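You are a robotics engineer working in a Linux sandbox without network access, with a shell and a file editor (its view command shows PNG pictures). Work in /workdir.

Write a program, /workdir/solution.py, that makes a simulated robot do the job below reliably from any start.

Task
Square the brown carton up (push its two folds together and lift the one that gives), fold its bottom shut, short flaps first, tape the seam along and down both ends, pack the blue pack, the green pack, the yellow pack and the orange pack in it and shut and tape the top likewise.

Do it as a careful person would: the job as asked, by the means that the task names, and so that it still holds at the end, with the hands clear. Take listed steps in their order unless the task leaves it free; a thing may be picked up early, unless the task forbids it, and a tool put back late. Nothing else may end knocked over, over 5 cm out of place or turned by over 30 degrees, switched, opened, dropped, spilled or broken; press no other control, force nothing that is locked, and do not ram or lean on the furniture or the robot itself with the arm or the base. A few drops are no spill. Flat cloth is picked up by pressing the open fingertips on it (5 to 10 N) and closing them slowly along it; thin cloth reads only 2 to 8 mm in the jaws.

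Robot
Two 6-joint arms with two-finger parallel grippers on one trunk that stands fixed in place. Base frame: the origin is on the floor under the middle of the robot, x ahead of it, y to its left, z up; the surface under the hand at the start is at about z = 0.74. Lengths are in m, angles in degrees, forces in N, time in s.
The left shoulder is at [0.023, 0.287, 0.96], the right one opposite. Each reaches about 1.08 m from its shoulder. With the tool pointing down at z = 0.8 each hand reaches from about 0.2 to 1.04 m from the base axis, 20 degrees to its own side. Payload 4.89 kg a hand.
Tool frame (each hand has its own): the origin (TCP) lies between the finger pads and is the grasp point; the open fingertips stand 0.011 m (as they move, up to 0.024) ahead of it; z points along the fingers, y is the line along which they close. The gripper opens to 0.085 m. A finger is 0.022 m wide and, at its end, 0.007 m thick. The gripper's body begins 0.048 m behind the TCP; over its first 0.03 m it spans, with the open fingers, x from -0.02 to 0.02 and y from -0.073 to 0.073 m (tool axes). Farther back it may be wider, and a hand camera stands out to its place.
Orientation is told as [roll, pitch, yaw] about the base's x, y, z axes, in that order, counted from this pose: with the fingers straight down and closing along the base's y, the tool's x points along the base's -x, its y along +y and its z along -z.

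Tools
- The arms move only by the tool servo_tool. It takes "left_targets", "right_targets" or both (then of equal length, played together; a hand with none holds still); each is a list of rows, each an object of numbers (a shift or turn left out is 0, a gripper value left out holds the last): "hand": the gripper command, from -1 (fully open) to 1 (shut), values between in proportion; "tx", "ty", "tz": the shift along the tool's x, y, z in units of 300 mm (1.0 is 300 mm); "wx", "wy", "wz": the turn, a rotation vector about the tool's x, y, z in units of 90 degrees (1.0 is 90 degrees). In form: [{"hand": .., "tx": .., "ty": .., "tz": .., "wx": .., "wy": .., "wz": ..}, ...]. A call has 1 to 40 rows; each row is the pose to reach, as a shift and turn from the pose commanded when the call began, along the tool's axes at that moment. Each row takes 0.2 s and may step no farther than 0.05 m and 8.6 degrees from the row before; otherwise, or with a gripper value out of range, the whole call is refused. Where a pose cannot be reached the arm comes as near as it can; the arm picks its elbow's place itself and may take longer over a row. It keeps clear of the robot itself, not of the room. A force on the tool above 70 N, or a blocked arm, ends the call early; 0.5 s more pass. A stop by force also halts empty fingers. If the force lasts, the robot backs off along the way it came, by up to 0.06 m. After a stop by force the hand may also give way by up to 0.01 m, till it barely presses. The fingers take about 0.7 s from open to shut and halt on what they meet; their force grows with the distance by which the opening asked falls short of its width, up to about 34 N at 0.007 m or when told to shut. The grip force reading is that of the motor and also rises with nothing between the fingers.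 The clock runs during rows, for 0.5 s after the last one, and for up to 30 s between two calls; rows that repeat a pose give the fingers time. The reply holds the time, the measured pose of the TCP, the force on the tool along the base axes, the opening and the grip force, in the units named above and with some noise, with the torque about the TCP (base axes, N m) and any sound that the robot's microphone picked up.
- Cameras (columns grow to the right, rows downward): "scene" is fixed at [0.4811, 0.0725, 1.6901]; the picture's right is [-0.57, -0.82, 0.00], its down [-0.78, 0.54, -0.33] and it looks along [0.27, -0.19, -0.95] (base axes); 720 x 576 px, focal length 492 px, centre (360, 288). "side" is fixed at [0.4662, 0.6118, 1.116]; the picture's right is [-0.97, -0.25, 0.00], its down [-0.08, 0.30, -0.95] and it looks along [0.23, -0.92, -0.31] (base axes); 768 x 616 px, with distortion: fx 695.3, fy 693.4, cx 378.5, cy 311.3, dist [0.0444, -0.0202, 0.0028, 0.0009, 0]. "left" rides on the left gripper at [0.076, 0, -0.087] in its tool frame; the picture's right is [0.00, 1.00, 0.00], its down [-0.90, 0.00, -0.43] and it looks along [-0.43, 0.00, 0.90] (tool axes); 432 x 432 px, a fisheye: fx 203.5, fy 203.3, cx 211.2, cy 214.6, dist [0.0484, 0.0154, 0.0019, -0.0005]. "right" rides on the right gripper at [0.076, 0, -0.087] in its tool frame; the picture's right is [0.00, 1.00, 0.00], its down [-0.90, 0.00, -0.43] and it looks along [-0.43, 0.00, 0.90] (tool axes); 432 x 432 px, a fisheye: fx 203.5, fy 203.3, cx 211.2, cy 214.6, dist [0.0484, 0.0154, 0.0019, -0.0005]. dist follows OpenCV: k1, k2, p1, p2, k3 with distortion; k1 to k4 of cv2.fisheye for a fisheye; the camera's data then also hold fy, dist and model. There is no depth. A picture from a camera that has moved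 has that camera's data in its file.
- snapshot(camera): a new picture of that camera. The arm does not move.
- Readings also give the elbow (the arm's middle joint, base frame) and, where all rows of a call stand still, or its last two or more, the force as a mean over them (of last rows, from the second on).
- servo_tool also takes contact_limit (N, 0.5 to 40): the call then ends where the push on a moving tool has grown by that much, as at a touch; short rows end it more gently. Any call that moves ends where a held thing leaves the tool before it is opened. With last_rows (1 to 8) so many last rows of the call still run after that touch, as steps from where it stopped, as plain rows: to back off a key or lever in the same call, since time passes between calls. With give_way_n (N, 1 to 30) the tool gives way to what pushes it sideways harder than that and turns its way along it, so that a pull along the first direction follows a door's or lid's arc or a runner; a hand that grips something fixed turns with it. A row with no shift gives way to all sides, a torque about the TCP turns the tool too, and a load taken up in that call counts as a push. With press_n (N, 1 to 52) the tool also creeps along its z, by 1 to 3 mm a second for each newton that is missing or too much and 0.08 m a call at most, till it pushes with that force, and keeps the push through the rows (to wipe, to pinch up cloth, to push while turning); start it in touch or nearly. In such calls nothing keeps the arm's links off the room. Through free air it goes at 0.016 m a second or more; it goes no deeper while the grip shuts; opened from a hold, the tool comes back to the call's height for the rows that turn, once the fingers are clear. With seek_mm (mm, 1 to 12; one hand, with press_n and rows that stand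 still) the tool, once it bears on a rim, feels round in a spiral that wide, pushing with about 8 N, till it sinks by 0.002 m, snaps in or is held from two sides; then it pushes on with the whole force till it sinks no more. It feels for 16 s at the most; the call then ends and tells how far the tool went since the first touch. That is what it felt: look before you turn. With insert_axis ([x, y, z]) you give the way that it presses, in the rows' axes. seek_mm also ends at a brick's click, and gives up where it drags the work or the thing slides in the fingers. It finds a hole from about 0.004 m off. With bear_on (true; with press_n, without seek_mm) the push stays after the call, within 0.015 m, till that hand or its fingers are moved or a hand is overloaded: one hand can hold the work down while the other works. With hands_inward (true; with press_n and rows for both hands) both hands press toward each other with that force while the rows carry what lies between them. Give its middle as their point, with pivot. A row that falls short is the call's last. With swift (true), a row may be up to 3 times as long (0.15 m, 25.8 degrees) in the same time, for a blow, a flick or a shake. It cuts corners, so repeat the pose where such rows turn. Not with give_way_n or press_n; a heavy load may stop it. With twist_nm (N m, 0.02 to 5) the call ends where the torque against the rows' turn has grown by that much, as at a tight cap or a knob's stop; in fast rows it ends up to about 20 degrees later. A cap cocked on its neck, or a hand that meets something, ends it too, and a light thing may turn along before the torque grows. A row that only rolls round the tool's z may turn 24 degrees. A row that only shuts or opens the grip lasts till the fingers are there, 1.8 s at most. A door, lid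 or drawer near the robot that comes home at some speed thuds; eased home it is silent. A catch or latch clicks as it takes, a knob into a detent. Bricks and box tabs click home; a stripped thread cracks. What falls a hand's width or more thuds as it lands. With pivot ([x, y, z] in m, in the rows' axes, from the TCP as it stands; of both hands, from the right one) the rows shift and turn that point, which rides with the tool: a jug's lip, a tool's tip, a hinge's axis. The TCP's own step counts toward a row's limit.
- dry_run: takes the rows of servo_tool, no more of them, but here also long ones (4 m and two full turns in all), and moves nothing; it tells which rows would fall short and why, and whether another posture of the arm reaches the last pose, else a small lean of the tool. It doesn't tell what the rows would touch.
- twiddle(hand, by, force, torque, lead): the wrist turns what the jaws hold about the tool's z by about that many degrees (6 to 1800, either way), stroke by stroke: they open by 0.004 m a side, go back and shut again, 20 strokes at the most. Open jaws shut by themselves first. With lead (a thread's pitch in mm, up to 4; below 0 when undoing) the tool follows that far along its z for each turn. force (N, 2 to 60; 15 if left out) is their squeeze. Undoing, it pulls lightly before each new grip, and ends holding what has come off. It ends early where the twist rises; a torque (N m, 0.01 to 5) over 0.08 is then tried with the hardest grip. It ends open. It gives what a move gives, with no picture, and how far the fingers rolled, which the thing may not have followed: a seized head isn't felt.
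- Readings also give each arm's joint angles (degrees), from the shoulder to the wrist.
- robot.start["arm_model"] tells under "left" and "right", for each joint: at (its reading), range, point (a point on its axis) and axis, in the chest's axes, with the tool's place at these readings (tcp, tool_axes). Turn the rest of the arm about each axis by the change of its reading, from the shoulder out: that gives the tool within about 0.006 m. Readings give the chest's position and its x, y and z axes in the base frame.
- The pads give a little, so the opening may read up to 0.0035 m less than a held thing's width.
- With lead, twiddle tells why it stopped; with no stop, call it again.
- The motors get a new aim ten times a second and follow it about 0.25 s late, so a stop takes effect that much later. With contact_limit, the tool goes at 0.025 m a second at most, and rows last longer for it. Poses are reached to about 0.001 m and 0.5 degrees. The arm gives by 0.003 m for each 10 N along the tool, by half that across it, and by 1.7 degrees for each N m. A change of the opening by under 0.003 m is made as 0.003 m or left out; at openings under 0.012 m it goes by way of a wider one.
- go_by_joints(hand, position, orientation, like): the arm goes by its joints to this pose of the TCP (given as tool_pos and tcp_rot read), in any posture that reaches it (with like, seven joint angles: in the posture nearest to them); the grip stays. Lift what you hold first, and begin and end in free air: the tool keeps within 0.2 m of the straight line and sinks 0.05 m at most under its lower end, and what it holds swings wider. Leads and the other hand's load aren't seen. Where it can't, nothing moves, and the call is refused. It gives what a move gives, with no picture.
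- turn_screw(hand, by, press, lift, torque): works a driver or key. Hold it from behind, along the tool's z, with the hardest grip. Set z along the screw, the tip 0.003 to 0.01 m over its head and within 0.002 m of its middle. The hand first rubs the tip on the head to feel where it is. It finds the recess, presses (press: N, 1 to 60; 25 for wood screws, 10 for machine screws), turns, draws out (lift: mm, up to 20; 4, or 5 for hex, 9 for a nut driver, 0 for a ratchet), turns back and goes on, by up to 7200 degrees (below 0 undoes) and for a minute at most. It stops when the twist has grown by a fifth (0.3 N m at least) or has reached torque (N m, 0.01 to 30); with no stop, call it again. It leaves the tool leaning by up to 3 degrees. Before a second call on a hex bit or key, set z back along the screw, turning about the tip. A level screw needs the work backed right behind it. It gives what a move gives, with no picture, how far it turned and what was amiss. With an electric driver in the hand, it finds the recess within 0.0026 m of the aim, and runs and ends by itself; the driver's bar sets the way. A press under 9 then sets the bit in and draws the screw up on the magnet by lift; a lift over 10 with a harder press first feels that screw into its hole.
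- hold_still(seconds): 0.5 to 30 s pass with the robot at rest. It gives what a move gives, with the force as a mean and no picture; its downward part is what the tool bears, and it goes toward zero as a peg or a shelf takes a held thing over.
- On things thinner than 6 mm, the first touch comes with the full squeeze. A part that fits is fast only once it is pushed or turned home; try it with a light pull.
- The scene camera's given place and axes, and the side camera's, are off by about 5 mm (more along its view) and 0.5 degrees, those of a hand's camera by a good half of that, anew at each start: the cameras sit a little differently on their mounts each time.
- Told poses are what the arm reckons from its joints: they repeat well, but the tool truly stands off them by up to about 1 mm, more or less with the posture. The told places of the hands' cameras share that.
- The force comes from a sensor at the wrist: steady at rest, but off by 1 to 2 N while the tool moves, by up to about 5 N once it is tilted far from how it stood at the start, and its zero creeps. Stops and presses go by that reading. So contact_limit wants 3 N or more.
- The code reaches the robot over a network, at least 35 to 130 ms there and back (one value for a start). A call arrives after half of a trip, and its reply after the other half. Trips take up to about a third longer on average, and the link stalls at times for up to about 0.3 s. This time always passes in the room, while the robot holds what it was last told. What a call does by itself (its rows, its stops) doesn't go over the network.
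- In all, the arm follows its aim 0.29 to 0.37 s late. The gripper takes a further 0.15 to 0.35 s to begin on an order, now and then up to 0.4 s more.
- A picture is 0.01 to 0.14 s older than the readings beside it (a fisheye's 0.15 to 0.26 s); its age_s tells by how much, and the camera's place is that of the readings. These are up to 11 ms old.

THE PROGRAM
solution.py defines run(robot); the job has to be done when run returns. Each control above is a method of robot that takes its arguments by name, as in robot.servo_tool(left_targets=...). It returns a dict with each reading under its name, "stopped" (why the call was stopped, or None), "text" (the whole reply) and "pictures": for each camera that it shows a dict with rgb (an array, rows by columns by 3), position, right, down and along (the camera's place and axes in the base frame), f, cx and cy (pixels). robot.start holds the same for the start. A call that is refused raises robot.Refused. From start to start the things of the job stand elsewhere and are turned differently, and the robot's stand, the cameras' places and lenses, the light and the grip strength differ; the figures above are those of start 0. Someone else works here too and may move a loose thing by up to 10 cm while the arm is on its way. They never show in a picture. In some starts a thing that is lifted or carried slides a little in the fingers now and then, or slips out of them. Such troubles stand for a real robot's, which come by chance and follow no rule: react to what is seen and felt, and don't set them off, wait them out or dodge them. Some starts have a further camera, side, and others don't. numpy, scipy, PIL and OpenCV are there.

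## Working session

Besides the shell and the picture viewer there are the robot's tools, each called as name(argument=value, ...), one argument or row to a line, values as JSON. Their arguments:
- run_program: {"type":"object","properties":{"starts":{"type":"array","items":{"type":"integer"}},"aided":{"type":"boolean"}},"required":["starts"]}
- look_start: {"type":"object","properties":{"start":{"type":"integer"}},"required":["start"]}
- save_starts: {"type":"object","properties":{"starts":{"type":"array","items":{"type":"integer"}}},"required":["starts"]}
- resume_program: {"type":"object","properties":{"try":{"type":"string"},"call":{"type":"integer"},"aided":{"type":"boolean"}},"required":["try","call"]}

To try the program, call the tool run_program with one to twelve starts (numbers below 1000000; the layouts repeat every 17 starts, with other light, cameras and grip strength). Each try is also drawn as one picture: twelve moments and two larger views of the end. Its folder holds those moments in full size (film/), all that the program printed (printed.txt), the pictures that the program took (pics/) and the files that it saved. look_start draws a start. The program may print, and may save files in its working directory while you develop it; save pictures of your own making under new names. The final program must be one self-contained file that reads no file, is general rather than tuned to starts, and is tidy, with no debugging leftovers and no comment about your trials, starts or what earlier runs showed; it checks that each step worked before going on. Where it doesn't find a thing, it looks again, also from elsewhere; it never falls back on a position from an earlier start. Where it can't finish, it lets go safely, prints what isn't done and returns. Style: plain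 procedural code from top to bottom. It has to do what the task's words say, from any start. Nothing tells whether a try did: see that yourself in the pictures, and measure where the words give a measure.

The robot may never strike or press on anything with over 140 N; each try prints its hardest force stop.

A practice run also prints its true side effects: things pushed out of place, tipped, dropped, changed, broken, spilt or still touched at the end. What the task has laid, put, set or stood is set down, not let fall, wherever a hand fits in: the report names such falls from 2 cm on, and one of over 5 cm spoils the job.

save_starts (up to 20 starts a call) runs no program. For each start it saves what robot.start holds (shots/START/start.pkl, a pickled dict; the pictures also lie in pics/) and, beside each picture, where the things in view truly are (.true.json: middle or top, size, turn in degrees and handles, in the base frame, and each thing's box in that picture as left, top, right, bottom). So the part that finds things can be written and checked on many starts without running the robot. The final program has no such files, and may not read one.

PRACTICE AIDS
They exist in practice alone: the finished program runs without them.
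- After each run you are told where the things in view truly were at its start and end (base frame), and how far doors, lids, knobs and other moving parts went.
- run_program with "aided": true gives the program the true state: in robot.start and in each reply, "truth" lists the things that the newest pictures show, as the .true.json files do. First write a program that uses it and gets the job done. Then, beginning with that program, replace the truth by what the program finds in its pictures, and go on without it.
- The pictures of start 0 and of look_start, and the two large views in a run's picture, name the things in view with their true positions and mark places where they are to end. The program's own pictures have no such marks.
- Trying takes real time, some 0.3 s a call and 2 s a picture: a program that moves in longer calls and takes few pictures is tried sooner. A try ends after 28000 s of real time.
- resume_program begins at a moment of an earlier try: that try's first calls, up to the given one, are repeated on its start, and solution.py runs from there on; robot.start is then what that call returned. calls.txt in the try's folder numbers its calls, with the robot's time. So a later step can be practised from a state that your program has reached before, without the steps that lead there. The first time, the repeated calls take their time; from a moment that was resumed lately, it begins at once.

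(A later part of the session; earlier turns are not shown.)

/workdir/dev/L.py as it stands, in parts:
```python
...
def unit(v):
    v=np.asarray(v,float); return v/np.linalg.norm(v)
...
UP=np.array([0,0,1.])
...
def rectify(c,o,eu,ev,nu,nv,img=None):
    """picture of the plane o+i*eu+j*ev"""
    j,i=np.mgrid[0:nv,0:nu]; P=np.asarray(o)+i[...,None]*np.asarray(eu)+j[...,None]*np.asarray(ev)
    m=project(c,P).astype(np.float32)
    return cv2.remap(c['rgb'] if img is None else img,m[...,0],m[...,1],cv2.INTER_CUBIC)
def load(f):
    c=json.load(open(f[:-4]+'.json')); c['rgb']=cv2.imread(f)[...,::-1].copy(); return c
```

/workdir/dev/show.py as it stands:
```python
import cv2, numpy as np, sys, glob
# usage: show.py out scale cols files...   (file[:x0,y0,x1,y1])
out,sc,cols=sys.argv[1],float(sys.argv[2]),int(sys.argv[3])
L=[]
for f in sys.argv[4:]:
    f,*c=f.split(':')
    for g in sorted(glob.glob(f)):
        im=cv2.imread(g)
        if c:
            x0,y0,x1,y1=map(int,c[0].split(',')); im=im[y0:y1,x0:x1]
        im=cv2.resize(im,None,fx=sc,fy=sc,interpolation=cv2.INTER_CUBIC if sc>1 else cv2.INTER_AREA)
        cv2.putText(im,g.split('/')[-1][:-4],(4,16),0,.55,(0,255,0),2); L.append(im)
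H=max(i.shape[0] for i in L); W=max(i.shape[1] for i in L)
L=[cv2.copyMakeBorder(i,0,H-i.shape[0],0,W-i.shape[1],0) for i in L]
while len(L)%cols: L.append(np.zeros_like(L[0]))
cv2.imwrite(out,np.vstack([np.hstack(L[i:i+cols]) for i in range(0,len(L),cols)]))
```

resume_program(
  try="021_start3",
  call=159,
  aided=true,
)

```text
start 3: the program ran to its end; ended at 236 s after 16 calls; force stops 0; side effects: none; picture: runs/022_start3/film.png
truly, at the start (base frame, m): brown carton middle [0.714, -0.076, 0.742], turned -88.0 degrees; blue pack middle [0.682, 0.174, 0.757], turned -83.0 degrees; brown carton inside top [0.672, -0.077, 0.818], turned -88.0 degrees; green pack middle [0.806, 0.1, 0.755], turned 136.0 degrees; yellow pack middle [0.885, 0.236, 0.753], turned -180.0 degrees; orange pack middle [0.774, 0.201, 0.754], turned 86.0 degrees; brown carton back bottom flap middle [0.633, -0.229, 0.751], turned to 0.0 degrees (shut 90.0, open 0.0); brown carton right bottom flap middle [0.638, -0.259, 0.744], turned to -0.0 degrees (shut 90.0, open 0.0); brown carton back wall middle [0.72, -0.226, 0.751], turned to 178.0 degrees (shut 90.0, open 0.0); brown carton right wall middle [0.721, -0.256, 0.744], turned to 2.0 degrees (shut 90.0, open 0.0); brown carton front bottom flap middle [0.628, -0.079, 0.742], turned to 0.0 degrees (shut 90.0, open 0.0); brown carton left bottom flap middle [0.631, -0.049, 0.748], turned to 0.0 degrees (shut 90.0, open 0.0); brown carton back top flap middle [0.806, -0.222, 0.751], turned to 0.0 degrees (shut 90.0, open 0.0); brown carton right top flap middle [0.803, -0.253, 0.744], turned to -0.0 degrees (shut 90.0, open 0.0); brown carton left wall middle [0.713, -0.046, 0.748], turned to 2.0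 degrees (shut 90.0, open 0.0); brown carton front top flap middle [0.801, -0.073, 0.742], turned to 0.0 degrees (shut 90.0, open 0.0)
truly, at the end (base frame, m): brown carton middle [0.691, -0.154, 0.864], turned -44.0 degrees; blue pack middle [0.682, 0.174, 0.757], turned -83.0 degrees; brown carton inside top [0.744, -0.099, 0.906], turned -44.0 degrees; green pack middle [0.806, 0.1, 0.755], turned 136.0 degrees; yellow pack middle [0.885, 0.236, 0.753], turned -180.0 degrees; orange pack middle [0.774, 0.201, 0.754], turned 86.0 degrees; brown carton left wall middle [0.668, -0.025, 0.864], turned to 89.4 degrees (shut 90.0, open 0.0); brown carton right wall middle [0.821, -0.174, 0.864], turned to 89.4 degrees (shut 90.0, open 0.0); brown carton right bottom flap middle [0.794, -0.147, 0.908], turned to 89.8 degrees (shut 90.0, open 0.0); brown carton left bottom flap middle [0.695, -0.052, 0.908], turned to 89.8 degrees (shut 90.0, open 0.0); brown carton left top flap middle [0.668, -0.025, 0.782], turned to -0.0 degrees (shut 90.0, open 0.0); brown carton front bottom flap middle [0.717, -0.127, 0.912], turned to 90.1 degrees (shut 90.0, open 0.0); brown carton right top flap middle [0.821, -0.174, 0.782], turned to -0.0 degrees (shut 90.0, open 0.0); brown carton back bottom flap middle [0.772, -0.072, 0.912], turned to 90.1 degrees (shut 90.0, open 0.0); brown carton front top flap middle [0.691, -0.154, 0.778], turned to 1.0 degrees (shut 90.0, open 0.0); brown carton back wall middle [0.798, -0.045, 0.864], turned to 90.6 degrees (shut 90.0, open 0.0)
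truly, parts that move: brown carton back bottom flap turns from 90 (shut) to 0 (open) degrees: 0 at the start, 0 to 90.2 on the way, 90.1 at the end; brown carton right bottom flap turns from 90 (shut) to 0 (open) degrees: -0 at the start, -0 to 89.9 on the way, 89.8 at the end; brown carton back wall turns from 90 (shut) to 0 (open) degrees: 178 at the start, 90.6 to 178 on the way, 90.6 at the end; brown carton right wall turns from 90 (shut) to 0 (open) degrees: 2 at the start, 2 to 89.4 on the way, 89.4 at the end; brown carton front bottom flap turns from 90 (shut) to 0 (open) degrees: 0 at the start, 0 to 90.2 on the way, 90.1 at the end; brown carton left bottom flap turns from 90 (shut) to 0 (open) degrees: 0 at the start, 0 to 89.9 on the way, 89.8 at the end; brown carton back top flap turns from 90 (shut) to 0 (open) degrees: 0 at the start, 0 to 1.3 on the way, 1.3 at the end; brown carton right top flap turns from 90 (shut) to 0 (open) degrees: -0 at the start, -0 to -0 on the way, -0 at the end
{'name': 'red tape gun', 'centre': [0.839, -0.415, 0.89], 'size': [0.307, 0.125, 0.058], 'yaw': 30.0, 'tilt': 1, 'foot_top_z': [0.857, 0.922], 'handles': [[0.767, -0.478, 0.892]]}
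[low] t=219.1  r p=[0.7908, -0.4641, 0.7934] F=[0.6, 0.2, -4.1] M=[-0.34, 0.36, 0.04] gap=0.0219
  STOP stopped in row 7 (right hand): the force on the tool changed by as much as was asked; the commanded pose now lies on the row's line, as far along as the tool got
[down] t=221.3 stopped in row 7 (right hand): r p=[0.791, -0.4638, 0.7728] F=[1.0, -0.1, -4.0] M=[-0.24, 0.3, 0.09] gap=0.0219
{'name': 'red tape gun', 'centre': [0.841, -0.415, 0.769], 'size': [0.307, 0.125, 0.058], 'yaw': 30.0, 'tilt': 0, 'foot_top_z': [0.74, 0.798], 'handles': [[0.769, -0.477, 0.769]]}
  <p> {'right wall': 89.4, 'rightB': 89.8, 'leftB': 89.8, 'frontB': 90.1, 'backB': 90.1, 'frontT': 1.0}
     gun None box ([0.691, -0.154, 0.864], -44.0) []
```

```bash
cd /workdir; A=$(ls runs/022_start3/pics/*png | tail -6); python3 dev/show.py dev/v.png 1.0 3 $A
```

```text
(no output)
```

View /workdir/dev/v.png

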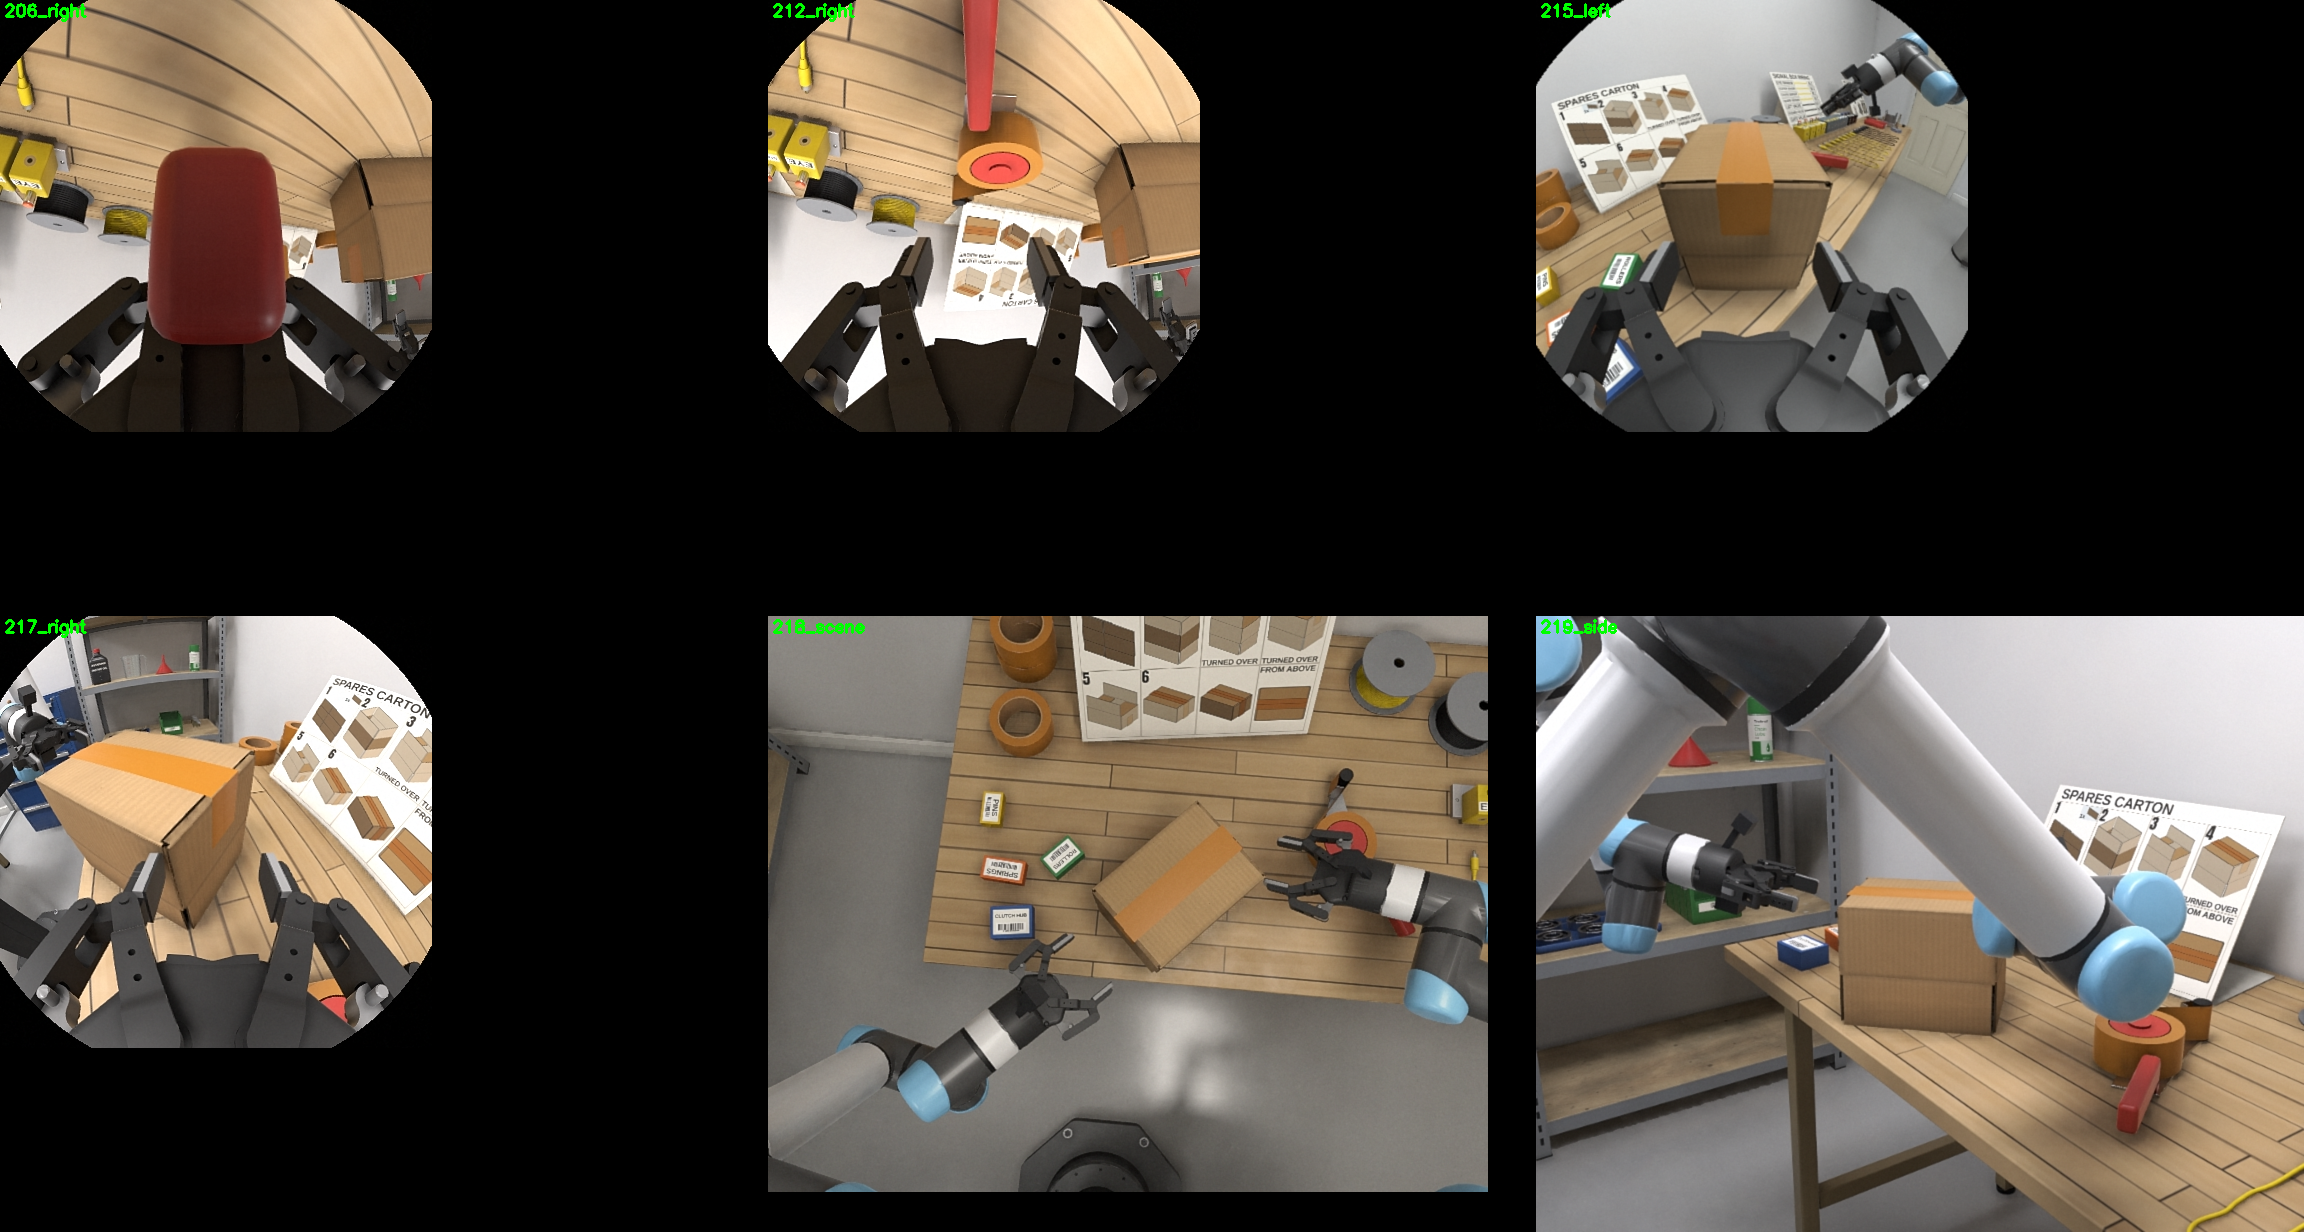

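```bash
cd /workdir
cd dev; cat > t.py <<'E'
from L import *
c=np.array([.7445,-.0995,.864]); a=unit([np.cos(np.radians(-44.4)),np.sin(np.radians(-44.4)),0]); f=np.cross(UP,a); r=.0004
L=load('../runs/022_start3/pics/215_left.png'); R=load('../runs/022_start3/pics/217_right.png'); Sc=load('../runs/022_start3/pics/218_scene.png')
A=rectify(L,c-a*.1085+f*.09+UP*.06,-f*r,-UP*r,450,330); B=rectify(R,c+a*.1085-f*.09+UP*.06,f*r,-UP*r,450,330)
C=rectify(R,c-a*.12+f*.09+UP*.05,a*r*1.36,-f*r*1.36,450,330)
for I in(A,B):
    for k in range(0,12): cv2.line(I,(0,25+k*25),(12 if k%5 else 30,25+k*25),(0,255,0),1)
cv2.imwrite('v.png',np.hstack([A,B,C])[...,::-1])
E
python3 t.py
```

```text
(no output)
```

View /workdir/dev/v.png

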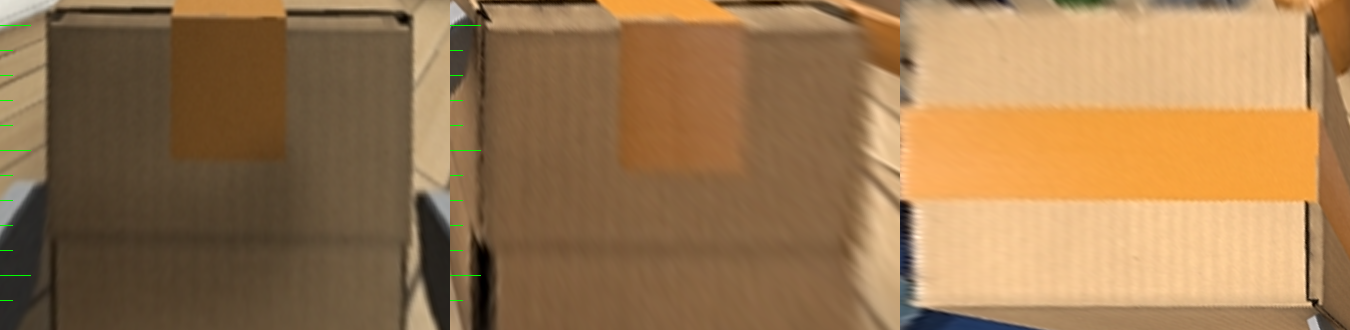

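```bash
cd /workdir; ls dev runs; wc -l dev/*.py; cat dev/lib.py dev/cam.py
```

```text
dev:
L.py
b.sh
cam.py
card.png
e1.py
e10.py
e11.py
e12.py
e13.py
e14.py
e15.py
e16.py
e17.py
e2.py
e3.py
e4.py
e5.py
e6.py
e7.py
e8.py
e9.py
fake.py
g.py
gun.png
kin.py
lay.py
lib.py
m0.png
m1.png
m2.png
mont.py
p.py
show.py
t.py
v.png
w.py

runs:
002_start0
003_start3
004_start3
005_start3
006_start3
007_start3
008_start3
009_start3
010_start3
011_start3
012_start3
013_start3
014_start3
015_start3
016_start3
017_start3
018_start3
019_start3
020_start3
021_start3
022_start3
  135 dev/L.py
   30 dev/cam.py
   16 dev/e1.py
   25 dev/e10.py
   30 dev/e11.py
   18 dev/e12.py
   11 dev/e13.py
   10 dev/e14.py
   15 dev/e15.py
   11 dev/e16.py
    9 dev/e17.py
   30 dev/e2.py
   15 dev/e3.py
   29 dev/e4.py
   21 dev/e5.py
   14 dev/e6.py
   16 dev/e7.py
   24 dev/e8.py
    5 dev/e9.py
   50 dev/fake.py
   10 dev/g.py
   41 dev/kin.py
   24 dev/lay.py
  105 dev/lib.py
   18 dev/mont.py
   76 dev/p.py
   16 dev/show.py
    8 dev/t.py
    9 dev/w.py
  821 total
import numpy as np, cv2, time, json
from scipy.spatial.transform import Rotation as Rot
np.set_printoptions(precision=4, suppress=True, linewidth=150)
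R0=np.diag([-1.,1.,-1.])
S={'robot':None,'last':None,'cmd':{},'grip':{'left':-1,'right':-1}}
def unit(v):
    v=np.asarray(v,float); return v/np.linalg.norm(v)
def rot(axis,deg): return Rot.from_rotvec(unit(axis)*np.radians(deg)).as_matrix()
def rpy2R(r): return Rot.from_euler('xyz',r,degrees=True).as_matrix()@R0
def R2rpy(R): return Rot.from_matrix(R@R0).as_euler('xyz',degrees=True)
def pose(p,R):
    T=np.eye(4); T[:3,:3]=R; T[:3,3]=p; return T
def axes(z,x=None,y=None):
    z=unit(z)
    if y is None:
        x=unit(np.asarray(x,float)-z*np.dot(x,z)); y=np.cross(z,x)
    else:
        y=unit(np.asarray(y,float)-z*np.dot(y,z)); x=np.cross(y,z)
    return np.c_[x,y,z]
def meas(h):
    r=S['last']; return pose(r[h+'_tool_pos'],rpy2R(r[h+'_tcp_rot']))
def init(robot):
    S['robot']=robot; S['last']=robot.start
    for h in('left','right'): S['cmd'][h]=meas(h)
def interp(A,B,t):
    rv=Rot.from_matrix(A[:3,:3].T@B[:3,:3]).as_rotvec()
    return pose(A[:3,3]*(1-t)+B[:3,3]*t,A[:3,:3]@Rot.from_rotvec(rv*t).as_matrix())
def dist(A,B):
    return np.linalg.norm(A[:3,3]-B[:3,3]),np.degrees(Rot.from_matrix(A[:3,:3].T@B[:3,:3]).magnitude())
def row(A,B,g=None):
    D=np.linalg.inv(A)@B; t=D[:3,3]/.3; w=Rot.from_matrix(D[:3,:3]).as_rotvec()/(np.pi/2)
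    d=dict(tx=t[0],ty=t[1],tz=t[2],wx=w[0],wy=w[1],wz=w[2])
    if g is not None: d['hand']=g
    return {k:float(v) for k,v in d.items()}
def status(tag=''):
    r=S['last']
    print('[%s] t=%.1f stop=%s'%(tag,r['time'],r['stopped']),*['\n    %s p=%s r=%s F=%s M=%s gap=%.4f gf=%s'%(h[0],r[h+'_tool_pos'],r[h+'_tcp_rot'],r[h+'_wrist_force'],r[h+'_moment'],r[h+'_finger_gap'],r[h+'_gripper_force']) for h in('left','right')])
def play(paths,grips=None,**kw):
    """paths: {hand:[poses]} equal length"""
    n=len(next(iter(paths.values())))
    for i in range(0,n,40):
        a={}
        for h,P in paths.items():
            a[h+'_targets']=[row(S['cmd'][h],T,None if not grips or h not in grips else grips[h][i+k]) for k,T in enumerate(P[i:i+40])]
        r=S['robot'].servo_tool(**a,**kw); S['last']=r
        odd=[l for l in r['text'].split('\n') if l and not l.startswith(('time','left_','right_','chest','left joints allow','right joints allow','stopped','stops so far'))]
        if odd: print('  TEXT',odd)
        for h,P in paths.items():
            e=dist(P[i:i+40][-1],meas(h))
            if e[0]>.012 or e[1]>4: print('  OFF',h,np.round(e,3),r[h+'_joint angles'])
        if r['stopped'] or 'out of reach' in r['text']:
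            for h in paths: S['cmd'][h]=meas(h)
            print('  STOP',(r['stopped'] or 'short')[:200])
            return r
        for h,P in paths.items(): S['cmd'][h]=P[i:i+40][-1]
    return r
def move(left=None,right=None,v=.04,w=7.5,**kw):
    W={h:(T if isinstance(T,list) else [T]) for h,T in(('left',left),('right',right)) if T is not None}
    paths={h:[] for h in W}; cur={h:S['cmd'][h] for h in W}
    for k in range(max(len(x) for x in W.values())):
        nxt={h:W[h][min(k,len(W[h])-1)] for h in W}
        n=max(1,*[int(np.ceil(max(dist(cur[h],nxt[h])[0]/v,dist(cur[h],nxt[h])[1]/w)-1e-6)) for h in W])
        for h in W: paths[h]+=[interp(cur[h],nxt[h],(j+1)/n) for j in range(n)]
        cur=nxt
    return play(paths,**kw)
def grip(left=None,right=None,n=2):
    G={h:g for h,g in(('left',left),('right',right)) if g is not None}
    return play({h:[S['cmd'][h]]*n for h in G},{h:[g]*n for h,g in G.items()})
def gap2g(gap): return float(np.clip(1-2*gap/.085,-1,1))
def snap(cam):
    r=S['robot'].snapshot(camera=cam); S['snap']=r
    return r['pictures'][cam]
def truth(r=None):
    r=r or S['snap']; t=r.get('truth')
    if t is None: return {}
    if isinstance(t,dict): t=t.get('things',t)
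    return {x['name']:x for x in t}
CAMP=np.array([.076,0,-.087]); CAMA=unit([-.43,0,.903])
def cam_pose(eye,target,up):
    """tool pose that puts the hand camera at eye, looking at target; the tool's x leans toward up"""
    a=unit(np.subtract(target,eye)); y=unit(np.cross(a,up)); u=np.cross(y,a)
    Rc=np.c_[u,y,a]; u0=np.cross([0,1,0],CAMA); R=Rc@np.c_[u0,[0,1,0],CAMA].T
    return pose(np.asarray(eye)-R@CAMP,R)
ZT=.74
UP=np.array([0,0,1.])
def tiplen(gap): return .024-.055+np.sqrt(.055**2-(gap/2-.007)**2)
def at(p,R,local):
    """tool pose with the tool-frame point local at p"""
    return pose(np.asarray(p)-R@np.asarray(local,float),R)
def shift(T,d):
    T=T.copy(); T[:3,3]+=d; return T
def flaps(tag='',cams=('scene',)):
    T={}
    for c in cams: snap(c); T.update(truth())
    print('  <%s>'%tag,{n.replace('brown carton ','').replace(' flap','').replace('bottom','B').replace('top','T'):t['now'] for n,t in T.items() if 'now' in t}, [(t['centre'],t['yaw'],t['tilt']) for n,t in T.items() if n=='brown carton'])
    return T
def brief(tag,*hs):
    r=S['last']
    print('[%s] t=%.1f %s'%(tag,r['time'],(r['stopped'] or '')[:30]),*['%s p=%s F=%s M=%s gap=%.4f'%(h[0],r[h+'_tool_pos'],r[h+'_wrist_force'],r[h+'_moment'],r[h+'_finger_gap']) for h in hs or('left','right')])
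FAKE=False
def dump():
    if FAKE: return
    import pickle
    pickle.dump({k:v for k,v in S['last'].items() if k!='pictures'},open('last.pkl','wb'))
def lastcmd(h,T): S['cmd'][h]=T
def project(c,P):
    P=np.asarray(P,float); d=P-np.asarray(c['position'])
    x,y,z=d@np.asarray(c['right']),d@np.asarray(c['down']),d@np.asarray(c['along'])
    k=c.get('dist'); fy=c.get('fy',c['f'])
    if c.get('model')=='fisheye':
        r=np.hypot(x,y)+1e-12; t=np.arctan2(r,z)
        s=t*(1+k[0]*t**2+k[1]*t**4+k[2]*t**6+k[3]*t**8)/r; u,v=x*s,y*s
    else:
        z=np.maximum(z,1e-3); u,v=x/z,y/z
        if k is not None:
            r2=np.minimum(u*u+v*v,1.2); s=1+k[0]*r2+k[1]*r2**2+k[4]*r2**3
            u,v=u*s+2*k[2]*u*v+k[3]*(r2+2*u*u),v*s+k[2]*(r2+2*v*v)+2*k[3]*u*v
    return np.stack([c['cx']+c['f']*u,c['cy']+fy*v],-1)
def ray(c,uv):
    uv=np.asarray(uv,float); K=np.array([[c['f'],0,c['cx']],[0,c.get('fy',c['f']),c['cy']],[0,0,1]])
    q=uv.reshape(-1,1,2)
    if c.get('model')=='fisheye': n=cv2.fisheye.undistortPoints(q,K,np.array(c['dist'],float))
    else: n=cv2.undistortPoints(q,K,np.array(c.get('dist',np.zeros(5)),float))
    n=n.reshape(uv.shape)
    d=n[...,:1]*np.asarray(c['right'])+n[...,1:]*np.asarray(c['down'])+np.asarray(c['along'])
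    return d/np.linalg.norm(d,axis=-1,keepdims=True)
def on_z(c,uv,z):
    d=ray(c,uv); p=np.asarray(c['position']); return p+d*((z-p[2])/d[...,2:])
def rectify(c,o,eu,ev,nu,nv,img=None):
    """picture of the plane o+i*eu+j*ev"""
    j,i=np.mgrid[0:nv,0:nu]; P=np.asarray(o)+i[...,None]*np.asarray(eu)+j[...,None]*np.asarray(ev)
    m=project(c,P).astype(np.float32)
    return cv2.remap(c['rgb'] if img is None else img,m[...,0],m[...,1],cv2.INTER_CUBIC)
def load(f):
    c=json.load(open(f[:-4]+'.json')); c['rgb']=cv2.imread(f)[...,::-1].copy(); return c
```

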